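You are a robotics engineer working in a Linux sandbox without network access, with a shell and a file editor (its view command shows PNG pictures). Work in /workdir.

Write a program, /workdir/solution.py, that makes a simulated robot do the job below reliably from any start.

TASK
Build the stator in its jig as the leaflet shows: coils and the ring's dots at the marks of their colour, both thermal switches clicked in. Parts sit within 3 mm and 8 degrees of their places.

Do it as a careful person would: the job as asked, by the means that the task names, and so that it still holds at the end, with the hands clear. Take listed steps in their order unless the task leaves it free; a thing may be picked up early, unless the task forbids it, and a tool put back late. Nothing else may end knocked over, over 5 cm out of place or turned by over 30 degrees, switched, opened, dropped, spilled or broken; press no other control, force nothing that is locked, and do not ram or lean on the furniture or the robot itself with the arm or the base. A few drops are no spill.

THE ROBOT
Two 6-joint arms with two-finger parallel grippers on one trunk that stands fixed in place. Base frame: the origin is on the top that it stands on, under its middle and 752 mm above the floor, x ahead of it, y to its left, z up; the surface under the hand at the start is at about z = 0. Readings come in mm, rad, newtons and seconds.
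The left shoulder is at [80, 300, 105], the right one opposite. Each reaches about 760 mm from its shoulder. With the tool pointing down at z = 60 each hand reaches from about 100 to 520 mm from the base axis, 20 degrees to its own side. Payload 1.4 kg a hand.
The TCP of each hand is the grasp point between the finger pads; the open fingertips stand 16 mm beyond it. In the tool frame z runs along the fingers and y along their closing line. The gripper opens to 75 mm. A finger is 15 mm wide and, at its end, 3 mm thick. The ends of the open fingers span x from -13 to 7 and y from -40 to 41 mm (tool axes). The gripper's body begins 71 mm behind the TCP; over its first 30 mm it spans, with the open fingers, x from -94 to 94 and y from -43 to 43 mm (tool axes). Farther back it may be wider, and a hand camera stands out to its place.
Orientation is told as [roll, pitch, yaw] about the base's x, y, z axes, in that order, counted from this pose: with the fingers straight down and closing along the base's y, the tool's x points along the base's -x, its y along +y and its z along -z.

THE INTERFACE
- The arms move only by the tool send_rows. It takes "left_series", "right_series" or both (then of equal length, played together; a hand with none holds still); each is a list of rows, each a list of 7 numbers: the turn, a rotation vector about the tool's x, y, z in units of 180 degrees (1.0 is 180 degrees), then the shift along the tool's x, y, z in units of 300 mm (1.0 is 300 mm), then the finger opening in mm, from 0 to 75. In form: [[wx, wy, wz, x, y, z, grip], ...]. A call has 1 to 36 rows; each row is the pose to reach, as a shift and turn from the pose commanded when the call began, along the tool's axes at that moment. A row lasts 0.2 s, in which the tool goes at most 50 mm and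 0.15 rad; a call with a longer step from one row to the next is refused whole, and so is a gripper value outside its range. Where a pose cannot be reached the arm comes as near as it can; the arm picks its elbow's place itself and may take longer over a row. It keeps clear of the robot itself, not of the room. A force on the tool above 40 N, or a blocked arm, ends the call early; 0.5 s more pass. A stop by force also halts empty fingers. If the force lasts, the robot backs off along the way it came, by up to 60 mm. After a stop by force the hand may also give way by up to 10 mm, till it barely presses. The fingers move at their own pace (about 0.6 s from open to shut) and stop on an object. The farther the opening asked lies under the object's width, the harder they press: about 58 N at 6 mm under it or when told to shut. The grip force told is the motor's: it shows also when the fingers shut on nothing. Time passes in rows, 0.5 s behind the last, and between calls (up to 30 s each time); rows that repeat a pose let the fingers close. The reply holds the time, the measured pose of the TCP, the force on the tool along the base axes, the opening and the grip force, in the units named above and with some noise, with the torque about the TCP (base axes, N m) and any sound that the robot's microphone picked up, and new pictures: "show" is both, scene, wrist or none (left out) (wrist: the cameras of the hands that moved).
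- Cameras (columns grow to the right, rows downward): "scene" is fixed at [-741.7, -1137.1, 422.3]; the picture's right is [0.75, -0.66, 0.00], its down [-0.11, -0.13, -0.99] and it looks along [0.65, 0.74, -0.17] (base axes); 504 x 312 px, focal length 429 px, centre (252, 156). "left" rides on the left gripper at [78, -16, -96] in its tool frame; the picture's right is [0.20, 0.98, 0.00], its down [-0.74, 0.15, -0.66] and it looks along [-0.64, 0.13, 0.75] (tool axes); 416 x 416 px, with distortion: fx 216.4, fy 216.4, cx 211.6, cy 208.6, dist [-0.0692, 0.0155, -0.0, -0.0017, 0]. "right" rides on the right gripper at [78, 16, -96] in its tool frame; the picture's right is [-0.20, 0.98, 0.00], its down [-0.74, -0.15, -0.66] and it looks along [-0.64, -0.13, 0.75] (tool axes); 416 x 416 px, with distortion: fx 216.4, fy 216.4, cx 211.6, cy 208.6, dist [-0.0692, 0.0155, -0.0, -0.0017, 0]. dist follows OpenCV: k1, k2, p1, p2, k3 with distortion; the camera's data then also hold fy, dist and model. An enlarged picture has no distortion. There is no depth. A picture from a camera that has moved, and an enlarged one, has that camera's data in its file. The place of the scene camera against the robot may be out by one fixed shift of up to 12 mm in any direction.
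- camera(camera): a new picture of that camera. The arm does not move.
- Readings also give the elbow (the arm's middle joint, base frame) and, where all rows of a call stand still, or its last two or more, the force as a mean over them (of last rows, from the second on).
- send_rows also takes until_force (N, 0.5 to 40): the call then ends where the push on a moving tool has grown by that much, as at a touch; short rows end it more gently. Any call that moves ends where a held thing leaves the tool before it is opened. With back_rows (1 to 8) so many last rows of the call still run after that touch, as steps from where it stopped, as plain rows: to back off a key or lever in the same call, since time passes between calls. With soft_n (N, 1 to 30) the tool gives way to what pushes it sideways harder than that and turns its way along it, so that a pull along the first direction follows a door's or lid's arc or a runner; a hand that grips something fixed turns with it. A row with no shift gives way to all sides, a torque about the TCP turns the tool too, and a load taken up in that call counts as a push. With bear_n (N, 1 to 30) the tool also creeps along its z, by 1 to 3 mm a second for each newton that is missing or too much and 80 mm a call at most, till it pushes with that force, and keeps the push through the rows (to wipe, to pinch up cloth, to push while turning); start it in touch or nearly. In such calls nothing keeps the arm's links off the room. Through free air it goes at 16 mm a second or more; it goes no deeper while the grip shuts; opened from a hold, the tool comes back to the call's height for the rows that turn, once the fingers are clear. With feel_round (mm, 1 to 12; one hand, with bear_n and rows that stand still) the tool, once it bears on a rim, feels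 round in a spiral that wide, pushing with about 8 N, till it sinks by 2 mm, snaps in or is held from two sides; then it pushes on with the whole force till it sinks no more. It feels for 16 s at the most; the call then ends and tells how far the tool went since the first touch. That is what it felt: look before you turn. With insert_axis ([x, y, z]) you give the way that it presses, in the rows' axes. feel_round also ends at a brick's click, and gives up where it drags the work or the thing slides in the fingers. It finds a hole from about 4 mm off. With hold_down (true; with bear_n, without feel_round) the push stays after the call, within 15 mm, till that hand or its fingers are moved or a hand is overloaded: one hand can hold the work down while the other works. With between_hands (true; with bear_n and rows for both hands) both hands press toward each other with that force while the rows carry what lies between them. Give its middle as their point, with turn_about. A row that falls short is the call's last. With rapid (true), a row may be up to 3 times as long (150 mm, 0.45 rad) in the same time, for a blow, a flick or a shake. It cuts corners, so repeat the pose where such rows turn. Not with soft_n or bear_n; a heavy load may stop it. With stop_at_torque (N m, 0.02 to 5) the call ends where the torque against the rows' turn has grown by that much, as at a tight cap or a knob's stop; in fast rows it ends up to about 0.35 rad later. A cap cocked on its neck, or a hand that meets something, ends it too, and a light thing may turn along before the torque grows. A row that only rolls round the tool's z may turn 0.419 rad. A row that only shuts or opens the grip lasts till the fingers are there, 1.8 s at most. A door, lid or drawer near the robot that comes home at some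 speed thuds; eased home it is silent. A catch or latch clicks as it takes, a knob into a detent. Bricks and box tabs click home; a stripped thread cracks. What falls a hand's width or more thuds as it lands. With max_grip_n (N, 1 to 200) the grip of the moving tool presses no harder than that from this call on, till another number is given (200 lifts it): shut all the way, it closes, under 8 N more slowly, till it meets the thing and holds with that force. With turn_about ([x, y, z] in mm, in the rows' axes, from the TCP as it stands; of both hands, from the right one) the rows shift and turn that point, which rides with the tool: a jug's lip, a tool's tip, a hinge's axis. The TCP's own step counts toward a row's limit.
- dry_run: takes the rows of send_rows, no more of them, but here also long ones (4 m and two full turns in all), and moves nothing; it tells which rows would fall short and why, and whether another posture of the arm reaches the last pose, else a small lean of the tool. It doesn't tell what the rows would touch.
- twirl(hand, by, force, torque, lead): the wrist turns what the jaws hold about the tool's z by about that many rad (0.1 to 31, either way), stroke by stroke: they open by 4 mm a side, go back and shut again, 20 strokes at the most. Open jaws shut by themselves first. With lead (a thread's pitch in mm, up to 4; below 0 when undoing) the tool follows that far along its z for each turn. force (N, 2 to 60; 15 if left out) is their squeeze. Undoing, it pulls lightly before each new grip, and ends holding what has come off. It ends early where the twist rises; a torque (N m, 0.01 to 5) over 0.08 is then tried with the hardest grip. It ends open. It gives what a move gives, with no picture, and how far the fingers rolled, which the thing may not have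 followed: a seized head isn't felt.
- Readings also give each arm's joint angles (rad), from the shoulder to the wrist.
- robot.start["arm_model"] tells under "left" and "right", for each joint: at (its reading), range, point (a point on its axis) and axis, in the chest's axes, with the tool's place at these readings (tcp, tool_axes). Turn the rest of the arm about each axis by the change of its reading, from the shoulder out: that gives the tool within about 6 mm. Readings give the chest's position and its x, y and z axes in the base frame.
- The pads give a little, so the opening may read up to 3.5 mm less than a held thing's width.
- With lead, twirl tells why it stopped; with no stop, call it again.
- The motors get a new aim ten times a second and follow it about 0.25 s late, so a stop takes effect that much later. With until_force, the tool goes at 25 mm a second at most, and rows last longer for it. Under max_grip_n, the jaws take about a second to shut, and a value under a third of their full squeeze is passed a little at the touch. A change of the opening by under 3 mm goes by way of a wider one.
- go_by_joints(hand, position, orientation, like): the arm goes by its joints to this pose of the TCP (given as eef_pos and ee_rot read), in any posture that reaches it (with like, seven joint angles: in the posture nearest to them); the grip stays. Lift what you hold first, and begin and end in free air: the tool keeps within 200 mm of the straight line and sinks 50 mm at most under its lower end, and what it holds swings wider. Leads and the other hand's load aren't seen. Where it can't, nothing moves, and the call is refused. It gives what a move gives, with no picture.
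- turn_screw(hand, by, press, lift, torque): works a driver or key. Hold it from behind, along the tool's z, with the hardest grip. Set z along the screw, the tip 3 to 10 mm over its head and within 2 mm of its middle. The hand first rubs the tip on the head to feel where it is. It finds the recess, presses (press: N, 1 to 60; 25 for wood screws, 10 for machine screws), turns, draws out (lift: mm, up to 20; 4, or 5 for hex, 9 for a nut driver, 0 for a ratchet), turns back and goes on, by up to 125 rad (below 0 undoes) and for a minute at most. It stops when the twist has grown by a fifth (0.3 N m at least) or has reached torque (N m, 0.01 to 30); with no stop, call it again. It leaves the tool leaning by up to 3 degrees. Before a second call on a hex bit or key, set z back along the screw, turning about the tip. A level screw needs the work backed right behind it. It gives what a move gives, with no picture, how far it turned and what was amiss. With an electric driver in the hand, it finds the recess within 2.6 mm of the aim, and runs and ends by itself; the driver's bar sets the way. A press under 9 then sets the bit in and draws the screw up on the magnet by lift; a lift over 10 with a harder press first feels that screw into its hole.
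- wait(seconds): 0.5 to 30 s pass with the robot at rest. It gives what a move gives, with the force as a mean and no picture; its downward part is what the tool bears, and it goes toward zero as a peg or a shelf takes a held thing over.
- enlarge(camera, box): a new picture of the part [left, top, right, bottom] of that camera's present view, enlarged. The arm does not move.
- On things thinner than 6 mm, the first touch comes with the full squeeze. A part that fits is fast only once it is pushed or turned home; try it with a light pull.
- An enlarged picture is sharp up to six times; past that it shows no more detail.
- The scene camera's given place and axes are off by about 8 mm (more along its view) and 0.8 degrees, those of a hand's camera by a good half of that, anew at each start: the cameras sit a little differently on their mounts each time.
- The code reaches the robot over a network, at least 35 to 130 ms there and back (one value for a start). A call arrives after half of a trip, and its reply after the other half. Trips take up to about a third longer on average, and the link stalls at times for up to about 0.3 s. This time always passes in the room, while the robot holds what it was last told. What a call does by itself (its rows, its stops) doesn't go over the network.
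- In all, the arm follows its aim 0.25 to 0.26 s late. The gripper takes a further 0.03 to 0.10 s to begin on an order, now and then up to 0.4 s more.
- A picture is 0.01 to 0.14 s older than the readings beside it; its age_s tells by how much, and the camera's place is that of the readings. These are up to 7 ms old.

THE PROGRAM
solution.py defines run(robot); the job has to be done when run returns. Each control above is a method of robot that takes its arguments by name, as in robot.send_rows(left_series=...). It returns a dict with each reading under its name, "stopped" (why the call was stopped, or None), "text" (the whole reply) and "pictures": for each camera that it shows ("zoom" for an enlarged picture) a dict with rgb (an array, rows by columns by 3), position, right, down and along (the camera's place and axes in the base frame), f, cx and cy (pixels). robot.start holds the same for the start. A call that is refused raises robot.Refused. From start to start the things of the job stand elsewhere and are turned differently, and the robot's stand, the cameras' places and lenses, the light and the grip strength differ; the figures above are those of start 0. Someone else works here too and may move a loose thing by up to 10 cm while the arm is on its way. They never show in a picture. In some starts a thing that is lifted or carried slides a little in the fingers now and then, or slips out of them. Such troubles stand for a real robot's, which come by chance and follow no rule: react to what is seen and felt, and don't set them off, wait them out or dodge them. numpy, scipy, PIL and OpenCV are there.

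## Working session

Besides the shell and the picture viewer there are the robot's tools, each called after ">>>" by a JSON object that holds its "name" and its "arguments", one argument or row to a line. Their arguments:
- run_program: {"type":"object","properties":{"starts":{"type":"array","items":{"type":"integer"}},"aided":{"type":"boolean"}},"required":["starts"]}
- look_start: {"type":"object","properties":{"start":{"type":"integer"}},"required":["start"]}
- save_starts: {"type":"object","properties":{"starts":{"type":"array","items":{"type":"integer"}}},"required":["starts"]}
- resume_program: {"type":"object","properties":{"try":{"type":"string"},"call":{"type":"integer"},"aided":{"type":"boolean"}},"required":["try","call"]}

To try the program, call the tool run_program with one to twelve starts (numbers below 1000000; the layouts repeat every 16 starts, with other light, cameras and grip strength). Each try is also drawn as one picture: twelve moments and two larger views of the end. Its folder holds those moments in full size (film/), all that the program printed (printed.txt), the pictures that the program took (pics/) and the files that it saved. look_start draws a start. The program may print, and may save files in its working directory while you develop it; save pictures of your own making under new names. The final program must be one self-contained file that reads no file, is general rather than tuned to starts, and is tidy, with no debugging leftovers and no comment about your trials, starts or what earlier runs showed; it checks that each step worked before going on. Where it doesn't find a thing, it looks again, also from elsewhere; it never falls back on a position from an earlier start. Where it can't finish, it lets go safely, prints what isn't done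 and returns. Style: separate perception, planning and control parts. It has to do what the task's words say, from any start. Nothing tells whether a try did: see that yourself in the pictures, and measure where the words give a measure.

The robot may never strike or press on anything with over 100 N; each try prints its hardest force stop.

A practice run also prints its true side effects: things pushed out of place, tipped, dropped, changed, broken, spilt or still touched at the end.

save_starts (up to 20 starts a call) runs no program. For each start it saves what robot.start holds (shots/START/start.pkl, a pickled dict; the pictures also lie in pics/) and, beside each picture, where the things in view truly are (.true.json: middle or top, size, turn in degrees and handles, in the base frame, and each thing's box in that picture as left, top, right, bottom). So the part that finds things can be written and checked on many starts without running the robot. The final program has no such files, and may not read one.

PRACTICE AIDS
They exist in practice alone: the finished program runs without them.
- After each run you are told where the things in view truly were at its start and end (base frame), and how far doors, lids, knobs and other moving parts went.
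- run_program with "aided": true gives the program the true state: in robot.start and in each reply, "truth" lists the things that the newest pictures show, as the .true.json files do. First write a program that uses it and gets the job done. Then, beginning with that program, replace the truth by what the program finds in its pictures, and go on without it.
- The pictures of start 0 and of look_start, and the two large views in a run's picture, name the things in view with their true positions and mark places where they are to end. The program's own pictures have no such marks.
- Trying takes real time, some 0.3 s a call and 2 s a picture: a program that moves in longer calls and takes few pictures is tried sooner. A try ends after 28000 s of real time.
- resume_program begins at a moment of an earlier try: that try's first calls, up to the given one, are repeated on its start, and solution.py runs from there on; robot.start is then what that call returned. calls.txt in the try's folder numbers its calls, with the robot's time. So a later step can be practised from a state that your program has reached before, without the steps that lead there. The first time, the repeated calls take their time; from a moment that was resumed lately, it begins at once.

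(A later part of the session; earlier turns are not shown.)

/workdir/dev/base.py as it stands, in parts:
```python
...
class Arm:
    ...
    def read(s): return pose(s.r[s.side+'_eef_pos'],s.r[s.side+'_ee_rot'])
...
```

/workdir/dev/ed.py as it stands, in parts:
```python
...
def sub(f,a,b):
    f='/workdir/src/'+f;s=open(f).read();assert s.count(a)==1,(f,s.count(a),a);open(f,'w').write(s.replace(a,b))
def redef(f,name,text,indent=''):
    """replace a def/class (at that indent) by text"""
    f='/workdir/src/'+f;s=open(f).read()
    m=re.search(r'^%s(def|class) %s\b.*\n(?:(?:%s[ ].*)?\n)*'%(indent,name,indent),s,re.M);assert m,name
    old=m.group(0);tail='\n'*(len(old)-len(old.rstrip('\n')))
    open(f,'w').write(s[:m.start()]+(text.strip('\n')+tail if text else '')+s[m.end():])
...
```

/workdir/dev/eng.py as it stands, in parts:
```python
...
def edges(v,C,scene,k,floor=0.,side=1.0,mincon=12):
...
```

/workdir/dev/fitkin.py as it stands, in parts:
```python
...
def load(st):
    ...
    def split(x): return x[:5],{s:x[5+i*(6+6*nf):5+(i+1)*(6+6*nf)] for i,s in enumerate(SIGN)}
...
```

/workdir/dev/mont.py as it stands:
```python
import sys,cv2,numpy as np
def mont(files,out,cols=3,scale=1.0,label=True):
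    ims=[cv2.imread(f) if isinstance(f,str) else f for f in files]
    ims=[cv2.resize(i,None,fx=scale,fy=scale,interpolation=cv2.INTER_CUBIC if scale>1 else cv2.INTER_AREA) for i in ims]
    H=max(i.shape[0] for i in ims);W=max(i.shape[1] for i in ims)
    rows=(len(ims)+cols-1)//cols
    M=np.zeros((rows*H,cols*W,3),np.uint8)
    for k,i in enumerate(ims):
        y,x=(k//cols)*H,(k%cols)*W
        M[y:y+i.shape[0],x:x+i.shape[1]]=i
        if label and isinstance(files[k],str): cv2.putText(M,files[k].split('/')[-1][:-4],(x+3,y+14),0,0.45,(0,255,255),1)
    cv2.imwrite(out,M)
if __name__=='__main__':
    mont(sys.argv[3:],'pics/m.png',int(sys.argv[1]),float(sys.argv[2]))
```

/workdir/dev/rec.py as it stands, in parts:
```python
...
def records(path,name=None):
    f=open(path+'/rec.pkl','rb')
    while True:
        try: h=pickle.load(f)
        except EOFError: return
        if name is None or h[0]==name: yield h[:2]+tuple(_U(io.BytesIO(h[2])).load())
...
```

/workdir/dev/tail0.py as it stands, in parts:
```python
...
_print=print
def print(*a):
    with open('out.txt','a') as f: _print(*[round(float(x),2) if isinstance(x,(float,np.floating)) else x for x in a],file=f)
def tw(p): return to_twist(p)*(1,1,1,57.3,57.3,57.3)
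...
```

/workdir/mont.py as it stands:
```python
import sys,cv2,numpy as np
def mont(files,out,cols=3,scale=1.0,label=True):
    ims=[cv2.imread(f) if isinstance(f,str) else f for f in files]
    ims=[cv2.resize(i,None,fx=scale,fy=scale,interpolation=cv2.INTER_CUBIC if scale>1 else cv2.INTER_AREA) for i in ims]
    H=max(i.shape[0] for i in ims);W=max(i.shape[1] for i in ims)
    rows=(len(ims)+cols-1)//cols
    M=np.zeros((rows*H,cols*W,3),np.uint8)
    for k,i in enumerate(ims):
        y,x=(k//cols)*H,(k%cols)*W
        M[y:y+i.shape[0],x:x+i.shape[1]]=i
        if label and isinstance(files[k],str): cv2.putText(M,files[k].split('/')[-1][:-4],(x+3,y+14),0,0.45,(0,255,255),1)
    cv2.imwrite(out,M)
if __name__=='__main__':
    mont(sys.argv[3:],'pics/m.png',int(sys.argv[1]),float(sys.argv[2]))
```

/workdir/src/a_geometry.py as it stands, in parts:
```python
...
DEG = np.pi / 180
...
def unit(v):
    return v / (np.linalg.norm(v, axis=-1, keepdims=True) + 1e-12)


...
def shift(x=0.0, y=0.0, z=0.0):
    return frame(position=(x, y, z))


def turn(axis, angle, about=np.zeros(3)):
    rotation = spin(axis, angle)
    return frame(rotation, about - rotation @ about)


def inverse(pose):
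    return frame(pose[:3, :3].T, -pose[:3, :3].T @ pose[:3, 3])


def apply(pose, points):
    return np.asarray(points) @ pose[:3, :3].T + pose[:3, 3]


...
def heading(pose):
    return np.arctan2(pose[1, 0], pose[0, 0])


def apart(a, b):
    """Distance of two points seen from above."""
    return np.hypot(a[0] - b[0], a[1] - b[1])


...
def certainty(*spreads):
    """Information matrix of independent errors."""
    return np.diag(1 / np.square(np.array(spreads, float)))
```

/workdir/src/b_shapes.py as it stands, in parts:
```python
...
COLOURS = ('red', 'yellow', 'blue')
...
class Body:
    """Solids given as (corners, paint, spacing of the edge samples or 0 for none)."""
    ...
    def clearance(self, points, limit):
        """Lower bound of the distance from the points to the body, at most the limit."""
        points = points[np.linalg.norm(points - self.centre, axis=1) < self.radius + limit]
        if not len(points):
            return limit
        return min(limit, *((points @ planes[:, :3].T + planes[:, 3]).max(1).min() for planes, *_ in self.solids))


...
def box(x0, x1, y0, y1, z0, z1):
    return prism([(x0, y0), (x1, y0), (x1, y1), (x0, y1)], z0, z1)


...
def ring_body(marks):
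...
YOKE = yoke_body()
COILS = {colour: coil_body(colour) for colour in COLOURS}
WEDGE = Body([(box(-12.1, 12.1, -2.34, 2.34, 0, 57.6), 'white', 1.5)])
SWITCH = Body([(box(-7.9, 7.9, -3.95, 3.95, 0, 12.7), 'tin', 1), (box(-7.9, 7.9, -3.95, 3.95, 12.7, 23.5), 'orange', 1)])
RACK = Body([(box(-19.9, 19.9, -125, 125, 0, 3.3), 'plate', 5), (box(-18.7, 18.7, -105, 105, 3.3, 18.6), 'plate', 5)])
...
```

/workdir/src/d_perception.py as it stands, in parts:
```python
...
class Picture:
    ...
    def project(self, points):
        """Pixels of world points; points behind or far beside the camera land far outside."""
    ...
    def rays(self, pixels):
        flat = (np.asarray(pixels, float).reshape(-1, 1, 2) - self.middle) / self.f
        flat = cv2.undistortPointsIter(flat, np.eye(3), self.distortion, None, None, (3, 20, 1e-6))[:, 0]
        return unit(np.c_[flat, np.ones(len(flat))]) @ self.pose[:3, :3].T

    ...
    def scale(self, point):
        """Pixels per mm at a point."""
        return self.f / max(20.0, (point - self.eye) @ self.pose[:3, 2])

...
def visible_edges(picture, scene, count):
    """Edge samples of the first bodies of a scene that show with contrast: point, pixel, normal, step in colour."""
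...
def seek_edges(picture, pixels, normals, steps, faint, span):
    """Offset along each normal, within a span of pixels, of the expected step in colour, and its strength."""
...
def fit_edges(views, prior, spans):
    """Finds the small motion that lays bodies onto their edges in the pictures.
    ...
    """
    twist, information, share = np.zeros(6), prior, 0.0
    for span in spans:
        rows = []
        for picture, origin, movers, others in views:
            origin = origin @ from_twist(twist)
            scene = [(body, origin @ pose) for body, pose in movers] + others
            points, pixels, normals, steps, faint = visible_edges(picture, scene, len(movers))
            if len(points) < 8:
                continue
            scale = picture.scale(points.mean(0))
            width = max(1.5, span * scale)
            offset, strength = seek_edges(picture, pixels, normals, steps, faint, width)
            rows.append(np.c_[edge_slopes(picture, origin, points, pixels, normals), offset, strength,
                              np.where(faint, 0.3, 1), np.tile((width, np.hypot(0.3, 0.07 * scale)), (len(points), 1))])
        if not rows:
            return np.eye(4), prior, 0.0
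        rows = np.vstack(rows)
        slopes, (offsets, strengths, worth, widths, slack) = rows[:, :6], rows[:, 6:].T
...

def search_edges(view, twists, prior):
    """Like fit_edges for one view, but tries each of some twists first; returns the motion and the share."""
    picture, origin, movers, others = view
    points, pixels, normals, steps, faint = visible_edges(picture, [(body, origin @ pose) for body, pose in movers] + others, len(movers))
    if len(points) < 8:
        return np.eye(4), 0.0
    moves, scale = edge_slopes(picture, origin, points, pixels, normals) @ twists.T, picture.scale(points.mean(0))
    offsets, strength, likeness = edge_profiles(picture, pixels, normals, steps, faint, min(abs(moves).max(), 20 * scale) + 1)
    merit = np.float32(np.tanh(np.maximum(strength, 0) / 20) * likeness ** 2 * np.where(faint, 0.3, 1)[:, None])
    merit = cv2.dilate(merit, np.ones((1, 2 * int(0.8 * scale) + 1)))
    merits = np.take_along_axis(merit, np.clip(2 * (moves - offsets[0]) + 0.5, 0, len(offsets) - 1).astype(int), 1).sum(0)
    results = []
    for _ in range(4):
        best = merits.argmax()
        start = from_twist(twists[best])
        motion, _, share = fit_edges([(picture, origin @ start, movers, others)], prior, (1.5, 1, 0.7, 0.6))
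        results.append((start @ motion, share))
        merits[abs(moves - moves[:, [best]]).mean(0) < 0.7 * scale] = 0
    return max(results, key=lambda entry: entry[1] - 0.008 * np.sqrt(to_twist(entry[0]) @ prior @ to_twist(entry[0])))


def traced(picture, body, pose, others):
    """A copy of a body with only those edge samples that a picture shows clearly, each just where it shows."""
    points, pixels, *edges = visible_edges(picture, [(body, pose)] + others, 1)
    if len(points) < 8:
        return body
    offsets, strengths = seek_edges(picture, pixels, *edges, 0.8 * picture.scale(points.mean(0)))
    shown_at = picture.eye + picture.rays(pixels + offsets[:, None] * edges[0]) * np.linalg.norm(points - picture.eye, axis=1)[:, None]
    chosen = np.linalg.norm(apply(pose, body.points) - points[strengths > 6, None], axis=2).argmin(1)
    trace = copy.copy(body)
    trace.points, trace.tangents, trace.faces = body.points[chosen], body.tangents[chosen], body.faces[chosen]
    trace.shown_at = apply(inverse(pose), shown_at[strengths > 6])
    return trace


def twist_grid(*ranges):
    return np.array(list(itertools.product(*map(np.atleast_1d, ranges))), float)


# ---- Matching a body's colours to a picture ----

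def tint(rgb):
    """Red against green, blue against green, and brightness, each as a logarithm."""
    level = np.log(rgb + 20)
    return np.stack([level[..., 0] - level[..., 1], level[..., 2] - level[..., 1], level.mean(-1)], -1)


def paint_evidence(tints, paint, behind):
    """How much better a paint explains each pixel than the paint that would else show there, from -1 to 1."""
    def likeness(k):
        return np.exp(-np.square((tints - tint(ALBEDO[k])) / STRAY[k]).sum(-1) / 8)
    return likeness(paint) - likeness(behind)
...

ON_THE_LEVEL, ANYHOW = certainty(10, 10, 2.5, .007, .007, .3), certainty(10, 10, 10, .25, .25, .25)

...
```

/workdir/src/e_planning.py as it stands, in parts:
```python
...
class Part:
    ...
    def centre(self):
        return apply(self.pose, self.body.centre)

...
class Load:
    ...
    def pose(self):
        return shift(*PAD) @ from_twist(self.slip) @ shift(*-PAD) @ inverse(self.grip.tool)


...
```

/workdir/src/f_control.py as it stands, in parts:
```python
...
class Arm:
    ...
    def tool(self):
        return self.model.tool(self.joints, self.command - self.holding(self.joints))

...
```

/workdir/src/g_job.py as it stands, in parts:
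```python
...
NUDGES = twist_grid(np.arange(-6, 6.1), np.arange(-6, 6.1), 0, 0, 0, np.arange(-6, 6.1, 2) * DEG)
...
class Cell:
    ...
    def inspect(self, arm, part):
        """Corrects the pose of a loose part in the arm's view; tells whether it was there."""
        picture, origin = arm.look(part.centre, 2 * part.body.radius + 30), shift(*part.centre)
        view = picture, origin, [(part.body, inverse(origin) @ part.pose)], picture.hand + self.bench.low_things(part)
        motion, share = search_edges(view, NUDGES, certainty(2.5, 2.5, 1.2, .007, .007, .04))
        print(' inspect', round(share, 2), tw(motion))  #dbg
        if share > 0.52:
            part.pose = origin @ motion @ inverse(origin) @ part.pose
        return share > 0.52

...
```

View /workdir/pics/m.png

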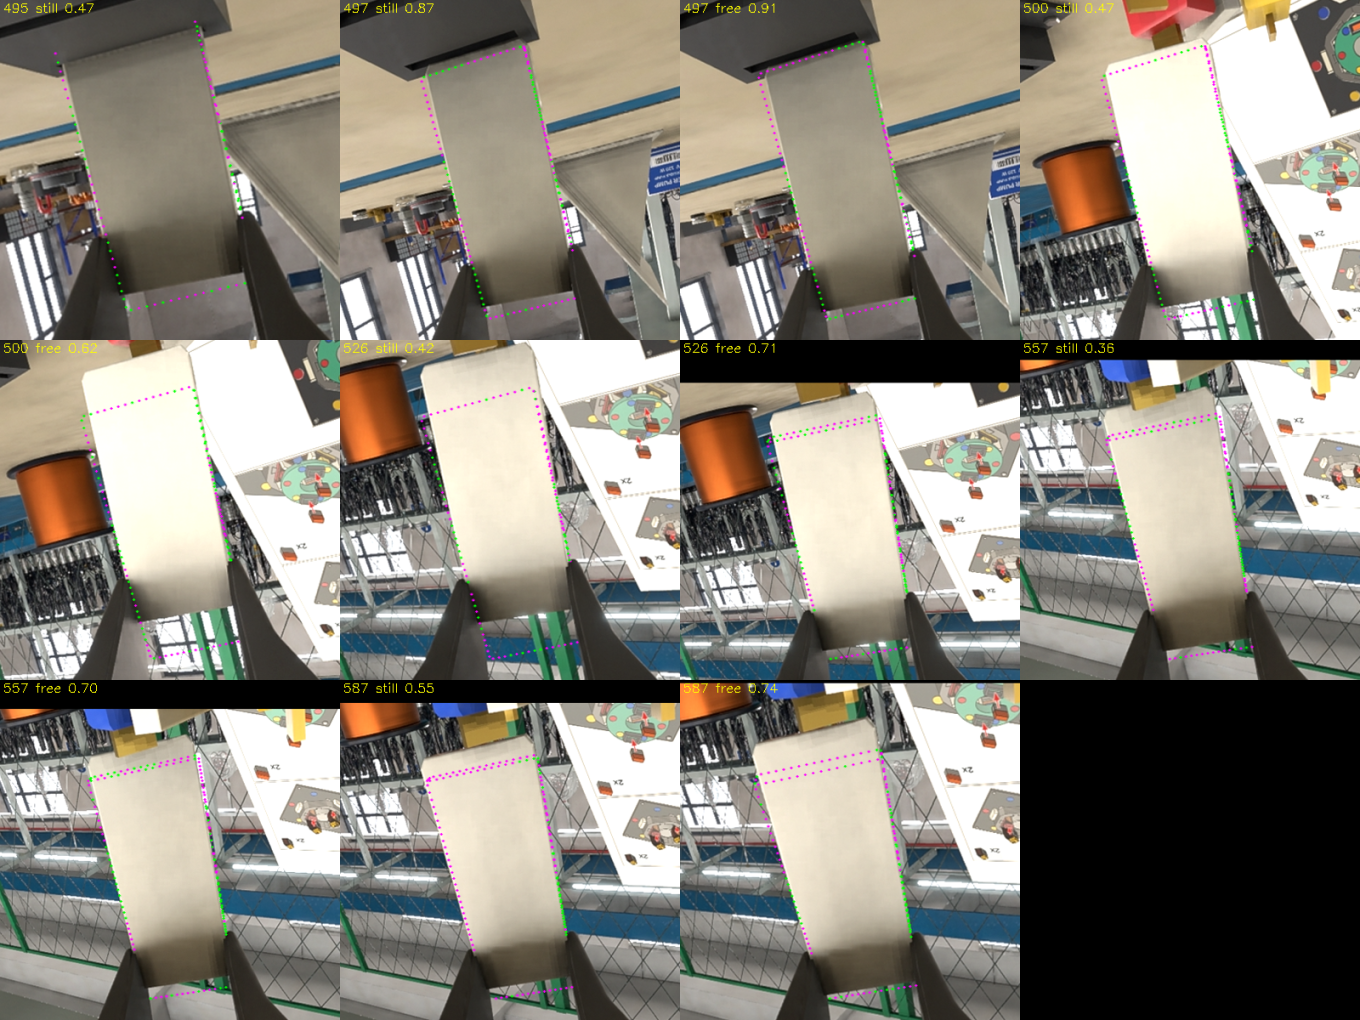

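```bash
cd /workdir && cat > dev/t2.py <<'EOF'
exec(open('/workdir/dev/sl.py').read())
def kind_of(b):
    for k,B in (('yoke',YOKE),('wedge',WEDGE),('switch',SWITCH),('coil',COILS['red']),('ring',ring_body(COLOURS*2))):
        if abs(b.radius-B.radius)<0.01: return k
import collections
S=collections.defaultdict(list)
for run in sys.argv[1:]:
    G=[]
    for name,n,a,k,r in records('/workdir/runs/'+run,'search_edges'):
        if len(a[1])!=len(NUDGES): continue
        p,o,m,ot=a[0];pose=o@m[0][1]
        if not G or apart(G[-1][-1][2][:3,3],pose[:3,3])>15 or n>G[-1][-1][0]+4: G.append([])
        G[-1].append((n,p,pose,m[0][0],ot,o@r[0]@m[0][1],r[1]))
    for g in G:
        body=g[0][3];kind=kind_of(body);pose=g[0][2]
        if pose[2,2]<0.95: continue
        z0=4 if kind=='wedge' and pose[2,3]>2 else 0
        res=[]
        for prior in (certainty(2.5,2.5,.2,.0012,.0012,.04),certainty(2.5,2.5,.4,.002,.002,.04)):
            P=shift(*g[0][5][:2,3],z0)@turn(Z,heading(g[0][5]))
            for n,p,_,_,ot,_,_ in g:
                o=shift(*apply(P,body.centre));mo,sh=search_edges((p,o,[(body,inverse(o)@P)],ot),NUDGES,prior);P=o@mo@inverse(o)@P
            res+=[P[2,3]-z0,np.arccos(P[2,2])/DEG,sh]
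        O=g[-1][5];S[kind].append([O[2,3]-z0,np.arccos(O[2,2])/DEG,g[-1][6]]+res)
for k,v in S.items():
    v=np.array(v);print(k,len(v));print(' mean',v.mean(0));print(' std ',v.std(0));print(' max ',abs(v).max(0),'\n min ',v.min(0))
EOF
time python3 dev/t2.py 040_start1 040_start10 040_start14 039_start4 039_start13
```

```text
yoke 5
 mean [0.25 0.09 0.78 0.22 0.06 0.77 0.24 0.08 0.78]
 std  [0.24 0.06 0.02 0.25 0.04 0.02 0.24 0.05 0.02]
 max  [0.61 0.2  0.8  0.61 0.13 0.8  0.61 0.18 0.8 ] 
 min  [-0.07  0.02  0.76 -0.08  0.01  0.76 -0.07  0.02  0.76]
coil 37
 mean [-0.14  0.41  0.76  0.13  0.09  0.75  0.17  0.14  0.75]
 std  [1.21 0.36 0.14 0.42 0.05 0.14 0.57 0.08 0.14]
 max  [5.87 1.68 0.93 0.98 0.2  0.92 1.6  0.34 0.93] 
 min  [-5.87  0.04  0.04 -0.97  0.    0.06 -1.6   0.01  0.05]
wedge 31
 mean [-0.97  0.55  0.84 -0.07  0.14  0.8  -0.31  0.15  0.81]
 std  [1.27 0.59 0.08 0.51 0.07 0.11 0.96 0.07 0.1 ]
 max  [5.64 3.55 0.97 1.85 0.36 0.93 3.25 0.3  0.94] 
 min  [-5.64  0.1   0.59 -1.38  0.01  0.4  -3.23  0.04  0.46]
ring 4
 mean [-0.27  0.19  0.76 -0.11  0.05  0.75 -0.18  0.12  0.76]
 std  [0.47 0.06 0.03 0.33 0.02 0.04 0.39 0.01 0.04]
 max  [0.74 0.28 0.79 0.5  0.09 0.79 0.62 0.13 0.79] 
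 min  [-0.74  0.14  0.71 -0.5   0.03  0.69 -0.62  0.1   0.7 ]
switch 9
 mean [-1.67  1.93  0.81 -0.35  0.13  0.67 -0.88  0.43  0.72]
 std  [0.72 0.73 0.08 0.31 0.06 0.05 0.7  0.2  0.07]
 max  [2.81 3.25 0.88 0.75 0.25 0.75 1.94 0.83 0.83] 
 min  [-2.81  0.86  0.62 -0.75  0.06  0.59 -1.94  0.22  0.6 ]
real	1m46.234s
user	2m39.985s
sys	0m4.621s
```

```bash
cd /workdir && cat > dev/t3.py <<'EOF'
exec(open('/workdir/dev/sl.py').read())
V={'s':[],'w':[]}
for run in '040_start1 040_start10 040_start14 039_start4 039_start13 037_start2 037_start3'.split():
    for name,n,a,k,r in records('/workdir/runs/'+run,'search_edges'):
        if len(a[1])!=len(NUDGES): continue
        p,o,m,ot=a[0];b=m[0][0];P=o@r[0]@m[0][1]
        key='s' if abs(b.radius-SWITCH.radius)<.01 else 'w' if abs(b.radius-WEDGE.radius)<.01 else None
        if key and P[2,2]>0.95 and r[1]>0.6:
            c=apply(P,b.centre);z0=4 if key=='w' and c[2]>29.5 and len([1 for bb,_ in ot if bb is RACK and bb.clearance(apply(inverse(_),c[None]*(1,1,0)+5*Z),3)<0]) else 0
            s=unit(c-p.eye);c2=c+s*(z0+b.centre[2]-c[2])/s[2]
            V[key].append((p,shift(*c2[:2],z0)@turn(Z,heading(P)),ot))
print({k:len(v) for k,v in V.items()})
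def score(body,key):
    R=[]
    for p,P,ot in V[key][::1 if key=='s' else 3]:
        o=shift(*apply(P,body.centre));mo,_,sh=fit_edges([(p,o,[(body,inverse(o)@P)],ot)],certainty(2.5,2.5,.25,.0012,.0012,.04),(1.5,1,.7,.6));R.append([sh,mo[2,3]])
    return np.mean(R,0)
mk={'s':lambda q:Body([(box(-q[0],q[0],-q[1],q[1],q[2],q[3]),'tin',2.5),(box(-q[5],q[5],-q[6],q[6],q[3],q[4]),'orange',1)]),
    'w':lambda q:Body([(box(-q[0],q[0],-q[1],q[1],0,q[2]),'white',1.5)])}
for key,q in (('s',[7.9,3.95,0,12.7,23.5,7.9,3.95]),('w',[12.1,2.34,57.6])):
    q=np.array(q);best=score(mk[key](q),key);print(key,best)
    for step in (.3,.15):
        for i in range(len(q)):
            for d in (step,-step):
                while True:
                    t=q.copy();t[i]+=d;s=score(mk[key](t),key)
                    if s[0]>best[0]+.002: q,best=t,s
                    else: break
        print(q,best,flush=True)
EOF
time python3 dev/t3.py
```

```text
{'s': 45, 'w': 137}
s [ 0.77 -0.3 ]
[ 7.9   4.55  0.   12.7  23.2   7.9   3.95] [ 0.85 -0.13]
[ 7.9   4.4   0.   12.7  23.2   7.9   3.95] [ 0.85 -0.08]
w [ 0.93 -0.03]
[12.1   2.34 57.3 ] [0.94 0.03]
[12.1   2.34 57.3 ] [0.94 0.03]
real	1m2.720s
user	0m57.376s
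sys	0m4.719s
```

```bash
cd /workdir && cat > dev/do.py <<'EOF'
exec(open('/workdir/dev/ed.py').read())
sub('b_shapes.py',"WEDGE = Body([(box(-12.1, 12.1, -2.34, 2.34, 0, 57.6), 'white', 1.5)])","WEDGE = Body([(box(-12.1, 12.1, -2.34, 2.34, 0, 57.4), 'white', 1)])")
sub('b_shapes.py',"0, 12.7), 'tin', 1), (box(-7.9, 7.9, -3.95, 3.95, 12.7, 23.5), 'orange', 1)])","0, 12.7), 'tin', 2.5), (box(-7.9, 7.9, -3.95, 3.95, 12.7, 23.2), 'orange', 1)])")
redef('d_perception.py','traced','''
def traced(picture, body, pose, others):
    """A copy of a held body with the edge samples that would tell of a slip between the pads.

    Those that the picture shows are put just where they show; those that should show and do not are left out.
    """
    samples, trace = apply(pose, body.points), copy.copy(body)
    keep = abs(unit(np.cross(samples - picture.eye, body.tangents @ pose[:3, :3].T)) @ picture.tool[:3, 1]) < 0.8
    shown_at, (points, pixels, *edges) = samples.copy(), visible_edges(picture, [(body, pose)] + others, 1)
    if len(points):
        offsets, strengths = seek_edges(picture, pixels, *edges, 0.8 * picture.scale(points.mean(0)))
        seen, index = np.nonzero(np.linalg.norm(samples - points[:, None], axis=2) < 1e-6)
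        ranges = np.linalg.norm(points - picture.eye, axis=1)[:, None]
        shown_at[index] = (picture.eye + ranges * picture.rays(pixels + offsets[:, None] * edges[0]))[seen]
        keep[index] = keep[index] & (strengths[seen] > 6)
    trace.points, trace.tangents, trace.faces = body.points[keep], body.tangents[keep], body.faces[keep]
    trace.shown_at = apply(inverse(pose), shown_at[keep])
    return trace


def find_slip(view, may_have_turned):
    """How a held body has moved between the pads: not at all, unless a slide or a turn explains the picture clearly better."""
    down = unit(-view[1][2, :3] * (1, 0, 1))
    slides = np.arange(-5, 9.1, 0.5)[:, None] * np.r_[down, 0, 0, 0]
    turns = twist_grid(0, 0, 0, 0, np.arange(-12, 12.1) * DEG, 0)
    tries = [(0.0, np.zeros((1, 6))), (0.25, slides), (0.3 if may_have_turned else 0.55, (slides + turns[:, None]).reshape(-1, 6))]
    results = [(*search_edges(view, twists, certainty(.03, .01, .03, 1e-4, 5e-4, 1e-4), 0.0), toll) for toll, twists in tries]
    print('   slips', *('%.2f %s' % (share, tw(motion)[[0, 2, 4]].round(1)) for motion, share, _ in results))  #dbg
    return max(results, key=lambda result: result[1] - result[2])[0]
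''')
sub('d_perception.py','def search_edges(view, twists, prior):','def search_edges(view, twists, prior, shyness=0.008):')
sub('d_perception.py','entry[1] - 0.008 * np.sqrt','entry[1] - shyness * np.sqrt')
sub('d_perception.py',"""            if len(points) < 8:
                continue""","""            if len(points) < 5:
                continue""")
sub('d_perception.py',"""    if len(points) < 8:
        return np.eye(4), 0.0
    moves""","""    if len(points) < 5:
        return np.eye(4), 0.0
    moves""")
sub('d_perception.py',"""    for _ in range(4):
        best = merits.argmax()""","""    while len(results) < 4 and (not results or merits.any()):
        best = merits.argmax()""")
sub('d_perception.py',"certainty(10, 10, 2.5, .007, .007, .3), certainty","certainty(10, 10, .4, .0015, .0015, .3), certainty")
sub('g_job.py',"certainty(2.5, 2.5, 1.2, .007, .007, .04))","certainty(2.5, 2.5, .25, .0015, .0015, .04), 0.002)")
EOF
python3 dev/do.py; cat > dev/t4.py <<'EOF'
exec(open('/workdir/dev/sl.py').read())
def real(b,marks):
    for k,B in (('yoke',YOKE),('wedge',WEDGE),('switch',SWITCH),('coil',None),('ring',ring_body(marks))):
        if abs(b.radius-(B or COILS['red']).radius)<0.3: return k,B or b
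L=[];print=lambda *a:L.append(' '.join(map(str,a)))
for run in sys.argv[1:]:
    marks=pickle.load(open(glob.glob('/workdir/runs/'+run+'/state*.pkl')[0],'rb'))['marks'];tb=None
    for name,n,a,k,r in records('/workdir/runs/'+run):
        if name=='fit_edges' and a[2]==(2,1.2,.8,.6):
            p,o,m,ot=a[0][0];kind,B=real(m[0][0],marks)
            mo,_,sh=fit_edges([(p,o,[(B,m[0][1])],ot)],certainty(.25,.2,.15,.003,.001,.003),(2,1.2,.8,.6));local=mo@m[0][1]
            tb=traced(p,B,o@local,ot);_print(run[4:],n,kind,'%.2f'%sh,tw(mo).round(1),'old',tw(r[0])[[0,2]].round(1),len(tb.points));cnt=0
        if name=='search_edges' and len(a[1])>3000:
            p,o,m,ot=a[0];cnt+=1;mo=find_slip((p,o,[(tb,local)],ot),cnt>2);local=mo@local
            _print('     ',n,L[-1][8:],'MOVED' if abs(tw(mo)).max()>.45 else '')
EOF
time python3 dev/t4.py 040_start14 040_start1 > pics/t4.txt; cut -c1-120 pics/t4.txt | head -120
```

```text
Traceback (most recent call last):
  File "/workdir/dev/t4.py", line 12, in <module>
    tb=traced(p,B,o@local,ot);_print(run[4:],n,kind,'%.2f'%sh,tw(mo).round(1),'old',tw(r[0])[[0,2]].round(1),len(tb.points));cnt=0
                              ^^^^^^
NameError: name '_print' is not defined. Did you mean: 'print'?

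real	0m2.737s
user	0m1.865s
sys	0m0.690s
```

```bash
cd /workdir && sed -i 's/^L=\[\];print=/L=[];_print=print;print=/' dev/t4.py; time python3 dev/t4.py 040_start14 040_start1 040_start10 > pics/t4.txt; python3 - <<'EOF'
import re
cur=''
for l in open('/workdir/pics/t4.txt'):
    l=l.rstrip()
    if l.startswith('start'): cur=l;shown=False
    else:
        s=[float(x) for x in re.findall(r'(\d\.\d\d) \[',l)]
        if 'MOVED' in l or s[1]-s[0]>0.1 or s[2]-s[0]>0.25 or s[0]<0.4:
            if not shown: print(cur[:110]);shown=True
            print(l[:120])
EOF
grep -c . pics/t4.txt; grep '^start' pics/t4.txt | awk '{print $3,$4,$NF}' | tr '\n' ';'
```

```text
start14 106 yoke 0.77 [-0.  -0.   0.1  0.   0.   0. ] old [-0.   0.2] 854
      133  0.08 [ 0. -0.  0.] 0.37 [0. 7. 0.] 0.64 [0. 4. 4.] MOVED
start14 355 wedge 0.87 [-0.2 -0.1 -0.1 -0.  -0.   0. ] old [-0.3  0.3] 16
      357  0.00 [ 0. -0.  0.] 0.25 [ 2.4  3.8 -0. ] 1.00 [-2.1 -3.4 -1. ] MOVED
start14 386 wedge 0.28 [-0.1 -0.3 -0.   0.4  0.  -0.1] old [-1.2  0.4] 17
      388  0.00 [0. 0. 0.] 0.00 [0. 0. 0.] 0.00 [0. 0. 0.]
      391  0.26 [-0. -0. -0.] 0.79 [1.  1.2 0. ] 0.92 [0.3 0.4 6. ] MOVED
start14 425 wedge 0.79 [-0.2  0.3 -0.3 -0.2  0.   0.3] old [ 0.1 -0.5] 100
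      427  0.27 [-0. -0. -0.] 0.45 [-1.5 -1.3  0. ] 0.56 [  0.8   0.7 -12. ]
      430  0.19 [-0.1 -0.  -0. ] 0.59 [-0.4 -0.4 -0. ] 0.59 [-0.4 -0.4 -0. ]
start14 467 wedge 0.53 [-0.2  0.1 -0.2  0.2  0.  -0.1] old [ 0.1 -0.3] 88
      469  0.27 [-0. -0. -0.] 0.52 [-0.5 -0.3 -0.1] 0.76 [-1.7 -1.2  3. ] MOVED
start14 495 wedge 0.70 [-0.3 -0.9 -0.1  0.8  0.  -1. ] old [ 0.5 -3.7] 83
      497  0.42 [0. 0. 0.] 0.75 [ 1.7  0.9 -0. ] 0.75 [1.3 0.7 1. ] MOVED
      526  0.00 [-0. -0. -0.] 0.83 [-0.5 -0.2  0. ] 0.62 [-1.9 -0.6 12. ] MOVED
start1 266 coil 0.75 [-0.6  0.2 -0.2 -0.2  0.   0. ] old [-0.5 -0.4] 193
      272  0.04 [ 0. -0.  0.] 0.69 [-0.1  1.9 -0. ] 0.67 [-0.  2. -1.] MOVED
start1 347 wedge 0.95 [-0.2 -0.3 -0.2 -0.4  0.  -0.2] old [ 0.2 -0.6] 18
      349  0.23 [-0. -0. -0.] 0.31 [-0.   8.5 -0. ] 1.00 [-0. -0. -1.] MOVED
start1 377 wedge 0.95 [-0.1 -0.3 -0.1 -0.   0.  -0.2] old [ 0.4 -0.7] 18
      379  0.23 [-0. -0. -0.] 0.77 [ 0. -2.  0.] 0.95 [ 0.  0. -1.] MOVED
start1 406 wedge 0.96 [-0.4 -0.3 -0.2 -0.4  0.  -0. ] old [-0.  -0.7] 20
      408  0.41 [-0. -0. -0.] 0.59 [ 0.  -2.5  0. ] 0.88 [-0. -0. -1.]
      411  0.53 [-0. -0. -0.] 0.59 [-0. -2. -0.] 0.80 [ 0.  9. -5.]
start1 433 wedge 0.97 [-0.2 -0.3 -0.2 -0.5 -0.  -0.3] old [ 0.2 -0.8] 19
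      435  0.33 [-0. -0. -0.] 0.67 [ 0. -2. -0.] 1.00 [-0. -0. -1.] MOVED
start1 461 wedge 0.89 [ 0.1  0.   0.  -0.4 -0.  -0.2] old [0.9 1.9] 19
      463  0.00 [-0. -0. -0.] 0.23 [ 0.6  3.5 -0. ] 1.00 [ 0.6  3.5 -6. ] MOVED
start1 490 wedge 0.97 [-0.1 -0.3 -0.1 -0.1  0.  -0.1] old [ 0.  -0.3] 19
      492  0.33 [-0. -0. -0.] 0.67 [ 0.5 -3.  -0. ] 1.00 [-0.9  4.9  9. ] MOVED
start1 545 switch 0.80 [ 0.5 -0.4 -0.  -0.3 -0.  -0. ] old [ 1.3 -1.1] 44
      547  0.51 [-0. -0. -0.] 0.62 [ 0.  -0.5  0. ] 0.32 [ 0.  -0.5 -1. ]
start1 594 switch 0.49 [-0.6 -1.  -0.4  0.1  0.  -0.1] old [ 0.4 -1.9] 40
      596  0.20 [-0. -0. -0.] 0.27 [ 0.  -1.5 -0. ] 0.31 [0.  0.5 4. ]
      600  0.20 [0. 0. 0.] 0.24 [ 0.1 -1.5  0. ] 0.59 [-0.1  1.5 -6. ]
start10 173 coil 0.00 [0. 0. 0. 0. 0. 0.] old [0. 0.] 188
      175  0.32 [ 0.  0. -0.] 0.30 [-0.2 -0.4 -0. ] 0.30 [-0.5 -0.9  0. ]
      179  0.32 [ 0. -0. -0.] 0.28 [-0.4  0.2 -0. ] 0.32 [ 0.4 -0.2 -6. ]
start10 370 wedge 0.94 [-0.6 -0.2 -0.2 -0.   0.  -0.2] old [-0.3 -0.6] 19
      372  0.47 [-0. -0.  0.] 0.75 [ 0. -3. -0.] 0.87 [-0.  -0.5 -1. ] MOVED
start10 397 wedge 0.98 [-0.5 -0.2 -0.2 -0.5  0.   0.1] old [-0.1 -0.8] 19
      399  0.23 [ 0.  0. -0.] 0.82 [-0.5 -1.4 -0. ] 1.00 [-0.2 -0.5 -1. ] MOVED
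start10 424 wedge 0.93 [ 0.  -0.1 -0.  -0.2  0.  -0.1] old [-0.3 -0.3] 20
      426  0.15 [0. 0. 0.] 0.95 [-0.6 -3.4  0. ] 1.00 [ 0.  0. -2.] MOVED
start10 557 wedge 0.95 [-0.2 -0.1 -0.1  0.4  0.  -0.1] old [-0.2 -0. ] 19
      559  0.47 [0. 0. 0.] 0.71 [-0.4 -2.  -0. ] 1.00 [-0. -0. -1.]
      563  0.08 [0. 0. 0.] 0.44 [-0.5 -2.4  0. ] 0.87 [-0. -0. -1.] MOVED
start10 596 wedge 0.92 [-0.2 -0.1 -0.   0.5  0.  -0.1] old [-0.1 -0.1] 20
      598  0.15 [-0. -0.  0.] 0.15 [-0.2 -1.  -0. ] 0.95 [ 1.3  7.4 -6. ] MOVED
start10 623 wedge 0.89 [-0.4 -0.1 -0.1  0.5  0.   0.1] old [-0.2 -0.4] 20
      625  0.32 [ 0. -0.  0.] 0.95 [-0.4 -2.5  0. ] 0.85 [-0.1 -0.5 -1. ] MOVED
start10 679 switch 0.68 [-0.4 -0.3 -0.1 -0.2 -0.  -0.1] old [-1.   0.9] 43
      681  0.36 [-0. -0. -0.] 0.14 [-0.1 -1.   0. ] 0.29 [ 0.1  1.  -9. ]
      685  0.22 [0. 0. 0.] 0.55 [0.6 3.9 0. ] 0.54 [ 0.1  1.  -5. ] MOVED
157
yoke 0.77 854;coil 0.66 220;coil 0.79 188;coil 0.78 211;coil 0.69 183;coil 0.89 205;coil 0.79 199;wedge 0.96 20;wedge 0.87 16;wedge 0.28 17;wedge 0.79 100;wedge 0.53 88;wedge 0.70 83;yoke 0.80 716;coil 0.79 215;coil 0.70 243;coil 0.80 213;coil 0.69 191;coil 0.75 193;coil 0.59 283;coil 0.88 205;wedge 0.95 18;wedge 0.95 18;wedge 0.96 20;wedge 0.97 19;wedge 0.89 19;wedge 0.97 19;ring 0.80 673;switch 0.80 44;switch 0.49 40;yoke 0.81 804;coil 0.85 218;coil 0.85 219;coil 0.00 188;coil 0.77 209;coil 0.69 168;coil 0.81 212;coil 0.79 196;coil 0.59 364;coil 0.91 204;wedge 0.94 19;wedge 0.98 19;wedge 0.93 20;wedge 0.90 18;wedge 0.95 19;wedge 0.92 20;wedge 0.89 20;ring 0.77 666;switch 0.68 43;switch 0.67 38;
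real	0m41.657s
user	0m41.827s
sys	0m0.725s
```

```bash
cd /workdir && grep -l "examine wedge" runs/0[34]*/out.txt; grep -h "examine wedge" runs/0[34]*/out.txt | cut -c1-200; cat > dev/t5.py <<'EOF'
exec(open('/workdir/dev/sl.py').read())
ims=[]
for run in sys.argv[1:]:
    for name,n,a,k,r in records('/workdir/runs/'+run,'locate_anyhow'):
        if abs(a[1].radius-WEDGE.radius)<.3 and r[1]>.4:
            for p in a[0]:
                c=p.project(apply(r[0],WEDGE.centre));h=38*p.scale(r[0][:3,3]);k=500/(2*h)
                ims.append(cv2.warpAffine(np.clip(p.rgb[...,::-1],0,255).astype(np.uint8),np.array([[k,0,250-k*c[0]],[0,k,250-k*c[1]]]),(500,500),flags=cv2.INTER_CUBIC))
for name,n,a,k,r in records('/workdir/runs/040_start14','search_edges'):
    if n in(430,):
        p=a[0][0];ims.append(cv2.resize(np.clip(p.rgb[...,::-1],0,255).astype(np.uint8),(500,500),interpolation=cv2.INTER_CUBIC))
mont(ims[-3:],'/workdir/pics/m.png',3,1.0)
EOF
python3 dev/t5.py $(grep -l "examine wedge" runs/0[34]*/out.txt | cut -d/ -f2)
```

```text
runs/037_start1/out.txt
runs/037_start9/out.txt
 examine wedge [ 373.03 -163.27   12.  ] 0.79 (array([ 380.25, -162.  ,    3.88]), array([ 0., -1.,  0.]), np.float64(-30.0959781359292)) 376
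 examine wedge [ 380.84 -318.     20.05] 0.0 False 439
 examine wedge [385.59 593.69  12.  ] 0.0 False 456
 examine wedge [361.08 595.41  12.  ] 0.0 False 462
 examine wedge [108.62 596.55  12.  ] 0.0 False 466
 examine wedge [465.58 593.12  12.  ] 0.0 False 472
 examine wedge [ 463.17 -709.73   12.  ] 0.54 (array([ 530.48, -767.01,   28.88]), array([-0.01, -0.  ,  1.  ]), np.float64(87.65517278343829)) 485
 examine wedge [ 467.75 -707.     12.  ] 0.36 (array([ 525.07, -763.97,   32.19]), array([-0.  ,  0.03,  1.  ]), np.float64(83.41342646190968)) 493
 examine wedge [ 376.99 -319.56   19.11] 0.0 False 497
 examine wedge [ 115.7  -713.29   12.  ] 0.0 False 503
 examine wedge [ 239.79 -716.33   12.  ] 0.0 False 509
 examine wedge [ 419.33 -409.52   12.  ] 0.37 (array([ 401.74, -411.2 ,   33.61]), array([0.  , 0.02, 1.  ]), np.float64(-0.625615124188115)) 513
 examine wedge [ 413.01 -437.89   12.  ] 0.36 (array([ 399.35, -415.02,   30.78]), array([0.06, 0.07, 1.  ]), np.float64(179.47232533702058)) 519
 examine wedge [388.8  592.17  12.  ] 0.0 False 532
 examine wedge [113.56 596.45  12.  ] 0.0 False 538
 examine wedge [461.7  594.34  12.  ] 0.0 False 544
 examine wedge [ 379.35 -298.77   21.66] 0.0 False 551
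 examine wedge [  89.18 -713.1    12.  ] 0.0 False 573
 examine wedge [ 378.06 -722.55   12.  ] 0.0 False 595
 examine wedge [ 487.98 -708.79   12.  ] 0.36 (array([ 538.32, -757.14,   32.06]), array([-0.,  0.,  1.]), np.float64(143.22281411839433)) 601
 examine wedge [ 376.99 -320.13   19.17] 0.0 False 605
 examine wedge [ 123.3  -711.98   12.  ] 0.0 False 611
 examine wedge [ 465.56 -717.23   12.  ] 0.0 False 617
 examine wedge [ 240.32 -716.64   12.  ] 0.0 False 621
 examine wedge [ 418.16 -409.25   12.  ] 0.4 (array([ 401.26, -411.84,   32.27]), array([-0.01, -0.01,  1.  ]), np.float64(179.19495645328243)) 625
 examine wedge [ 413.61 -437.56   12.  ] 0.36 (array([ 399.58, -414.42,   31.34]), array([-0.04, -0.06,  1.  ]), np.float64(-0.3503681187369846)) 631
 examine wedge [381.87 592.66  12.  ] 0.0 False 644
 examine wedge [111.5  596.64  12.  ] 0.0 False 650
 examine wedge [471.39 591.34  12.  ] 0.0 False 656
 examine wedge [443.58 597.23  12.  ] 0.0 False 676
 examine wedge [  91.17 -713.47   12.  ] 0.0 False 683
 examine wedge [-141.65  347.88   12.  ] 0.0 False 695
 examine wedge [ 462.23 -710.57   12.  ] 0.39 (array([ 527.45, -758.72,   30.36]), array([-0.01, -0.02,  1.  ]), np.float64(92.96007510776364)) 710
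 examine wedge [ 376.99 -320.18   18.86] 0.0 False 714
 examine wedge [ 120.33 -712.42   12.  ] 0.0 False 720
 examine wedge [ 240.97 -716.2    12.  ] 0.0 False 726
 examine wedge [ 418.75 -409.36   12.  ] 0.37 (array([ 400.99, -412.02,   33.06]), array([0., 0., 1.]), np.float64(-0.5337849324312646)) 730
 examine wedge [ 412.95 -437.98   12.  ] 0.0 False 736
 examine wedge [390.28 590.64  12.  ] 0.0 False 749
 examine wedge [114.18 596.46  12.  ] 0.0 False 755
 examine wedge [474.33 591.75  12.  ] 0.1 (array([524.22, 624.8 ,  33.04]), array([0., 0., 1.]), np.float64(45.414954847930126)) 761
 examine wedge [ 376.58 -291.94   14.75] 0.0 False 778
 examine wedge [446.5  596.89  12.  ] 0.0 False 787
 examine wedge [ 490.44 -715.15   12.  ] 0.0 False 794
 examine wedge [  95.93 -715.27   12.  ] 0.0 False 800
 examine wedge [ 472.16 -707.69   12.  ] 0.46 (array([ 529.  , -761.08,   29.31]), array([-0.01, -0.  ,  1.  ]), np.float64(87.73824762961112)) 819
 examine wedge [ 399.4  -721.56   12.  ] 0.0 False 825
 examine wedge [ 486.98 -710.93   12.  ] 0.36 (array([ 537.66, -764.62,   28.32]), array([-0.,  0.,  1.]), np.float64(138.62760865842478)) 833
 examine wedge [ 376.98 -321.17   19.7 ] 0.0 False 837
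 examine wedge [ 117.68 -711.28   12.  ] 0.0 False 843
 examine wedge [ 241.46 -716.37   12.  ] 0.0 False 849
 examine wedge [ 418.4  -409.23   12.  ] 0.41 (array([ 401.08, -412.18,   33.01]), array([0., 0., 1.]), np.float64(-0.5714831351607667)) 853
 examine wedge [ 413.48 -437.89   12.  ] 0.33 (array([ 399.39, -414.24,   33.05]), array([0.06, 0.07, 1.  ]), np.float64(179.94207501618024)) 859
 examine wedge [392.65 591.33  12.  ] 0.0 False 872
 examine wedge [110.36 596.75  12.  ] 0.0 False 878
 examine wedge [468.72 592.31  12.  ] 0.33 (array([532.02, 637.13,  26.35]), array([-0.04, -0.31,  0.95]), np.float64(106.62023799558972)) 884
 examine wedge [ 376.52 -295.27   16.77] 0.0 False 901
 examine wedge [447.83 597.22  12.  ] 0.0 False 910
 examine wedge [  90.43 -715.29   12.  ] 0.0 False 919
 examine wedge [ 375.85 -720.99   12.  ] 0.0 False 936
 examine wedge [ 454.26 -710.77   12.  ] 0.67 (array([ 528.51, -767.04,   29.13]), array([-0.01, -0.  ,  1.  ]), np.float64(86.4230917909353)) 944
 examine wedge [ 464.28 -710.25   12.  ] 0.34 (array([ 526.75, -765.31,   31.37]), array([0.13, 0.24, 0.96]), np.float64(111.72648715306464)) 952
 examine wedge [ 376.99 -320.95   19.58] 0.0 False 956
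 examine wedge [ 118.77 -713.18   12.  ] 0.0 False 962
 examine wedge [ 242.97 -715.9    12.  ] 0.0 False 968
 examine wedge [ 418.46 -408.78   12.  ] 0.37 (array([ 401.24, -412.31,   32.59]), array([ 0.,  0., -1.]), np.float64(-0.5626697195152723)) 972
 examine wedge [ 413.25 -437.42   12.  ] 0.36 (array([ 399.34, -415.58,   30.75]), array([ 0.07, -0.09, -0.99]), np.float64(179.42046968700922)) 978
 examine wedge [391.34 591.91  12.  ] 0.0 False 991
 examine wedge [113.65 597.04  12.  ] 0.0 False 997
 examine wedge [469.78 593.6   12.  ] 0.0 False 1003
 examine wedge [441.41 596.76  12.  ] 0.0 False 1023
 examine wedge [  93.63 -714.72   12.  ] 0.0 False 1032
 examine wedge [ 398.34 -722.26   12.  ] 0.0 False 1049
 examine wedge [ 457.26 -709.12   12.  ] 0.12 (array([ 521.8 , -770.45,   29.6 ]), array([-0.02, -0.24,  0.97]), np.float64(88.34407397493997)) 1055
 examine wedge [ 377.01 -321.69   19.5 ] 0.0 False 1059
 examine wedge [ 121.09 -712.16   12.  ] 0.0 False 1065
 examine wedge [ 480.78 -717.63   12.  ] 0.29 (array([ 529.74, -765.18,   31.58]), array([ 0.03, -0.25,  0.97]), np.float64(76.76433220904687)) 1071
 examine wedge [ 242.38 -716.96   12.  ] 0.0 False 1075
 examine wedge [ 418.79 -409.55   12.  ] 0.13 (array([ 400.36, -415.17,   30.32]), array([ 0.04, -0.16, -0.99]), np.float64(179.44374884719687)) 1079
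 examine wedge [ 413.25 -438.17   12.  ] 0.35 (array([ 398.69, -415.27,   32.59]), array([0.09, 0.09, 0.99]), np.float64(-179.98815581777512)) 1085
 examine wedge [379.75 592.52  12.  ] 0.0 False 1098
 examine wedge [189.69 596.3   12.  ] 0.0 False 1104
 examine wedge [ 91.78 596.83  12.  ] 0.0 False 1108
 examine wedge [463.56 592.67  12.  ] 0.0 False 1114
 examine wedge [437.06 597.92  12.  ] 0.0 False 1134
 examine wedge [ 100.33 -714.52   12.  ] 0.0 False 1141
 examine wedge [-144.01  349.92   12.  ] 0.0 False 1153
 examine wedge [ 396.13 -721.11   12.  ] 0.0 False 1166
 examine wedge [ 462.24 -709.11   12.  ] 0.36 (array([ 526.81, -760.16,   31.86]), array([0.08, 0.27, 0.96]), np.float64(100.53736387049224)) 1172
 examine wedge [ 377.   -321.51   19.31] 0.0 False 1176
 examine wedge [ 118.8  -712.28   12.  ] 0.0 False 1182
 examine wedge [ 238.71 -716.15   12.  ] 0.0 False 1188
 examine wedge [ 418.27 -409.35   12.  ] 0.14 (array([ 399.97, -415.07,   30.17]), array([ 0.04, -0.16, -0.99]), np.float64(179.18211532124184)) 1192
 examine wedge [ 414.1  -437.81   12.  ] 0.33 (array([ 399.56, -414.68,   31.17]), array([0.06, 0.07, 1.  ]), np.float64(-179.79689985133803)) 1198
 examine wedge [386.82 592.73  12.  ] 0.0 False 1211
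 examine wedge [111.84 595.58  12.  ] 0.0 False 1217
 examine wedge [471.88 592.7   12.  ] 0.0 False 1223
 examine wedge [440.16 598.26  12.  ] 0.0 False 1243
 examine wedge [  93.74 -715.44   12.  ] 0.0 False 1252
```

View /workdir/pics/m.png

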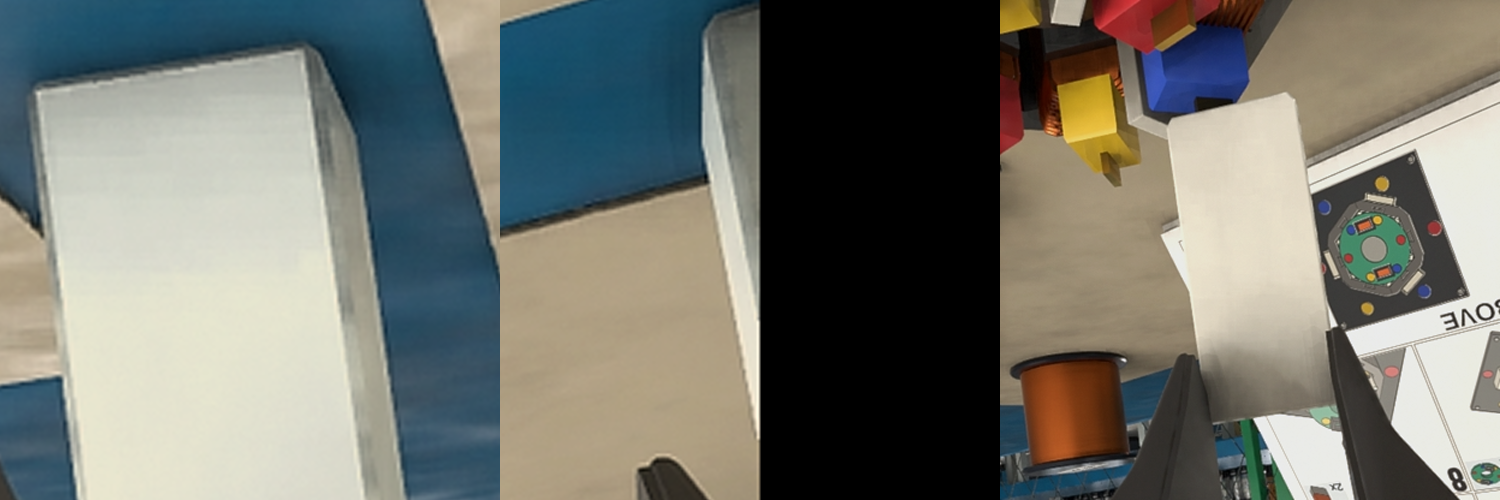

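```bash
cd /workdir && sed -i 's/r\[1\]>.4:/r[1]>.7:/; s/ims\[-3:\]/ims[:3]/' dev/t5.py && python3 dev/t5.py 037_start1
```

```text
(no output)
```

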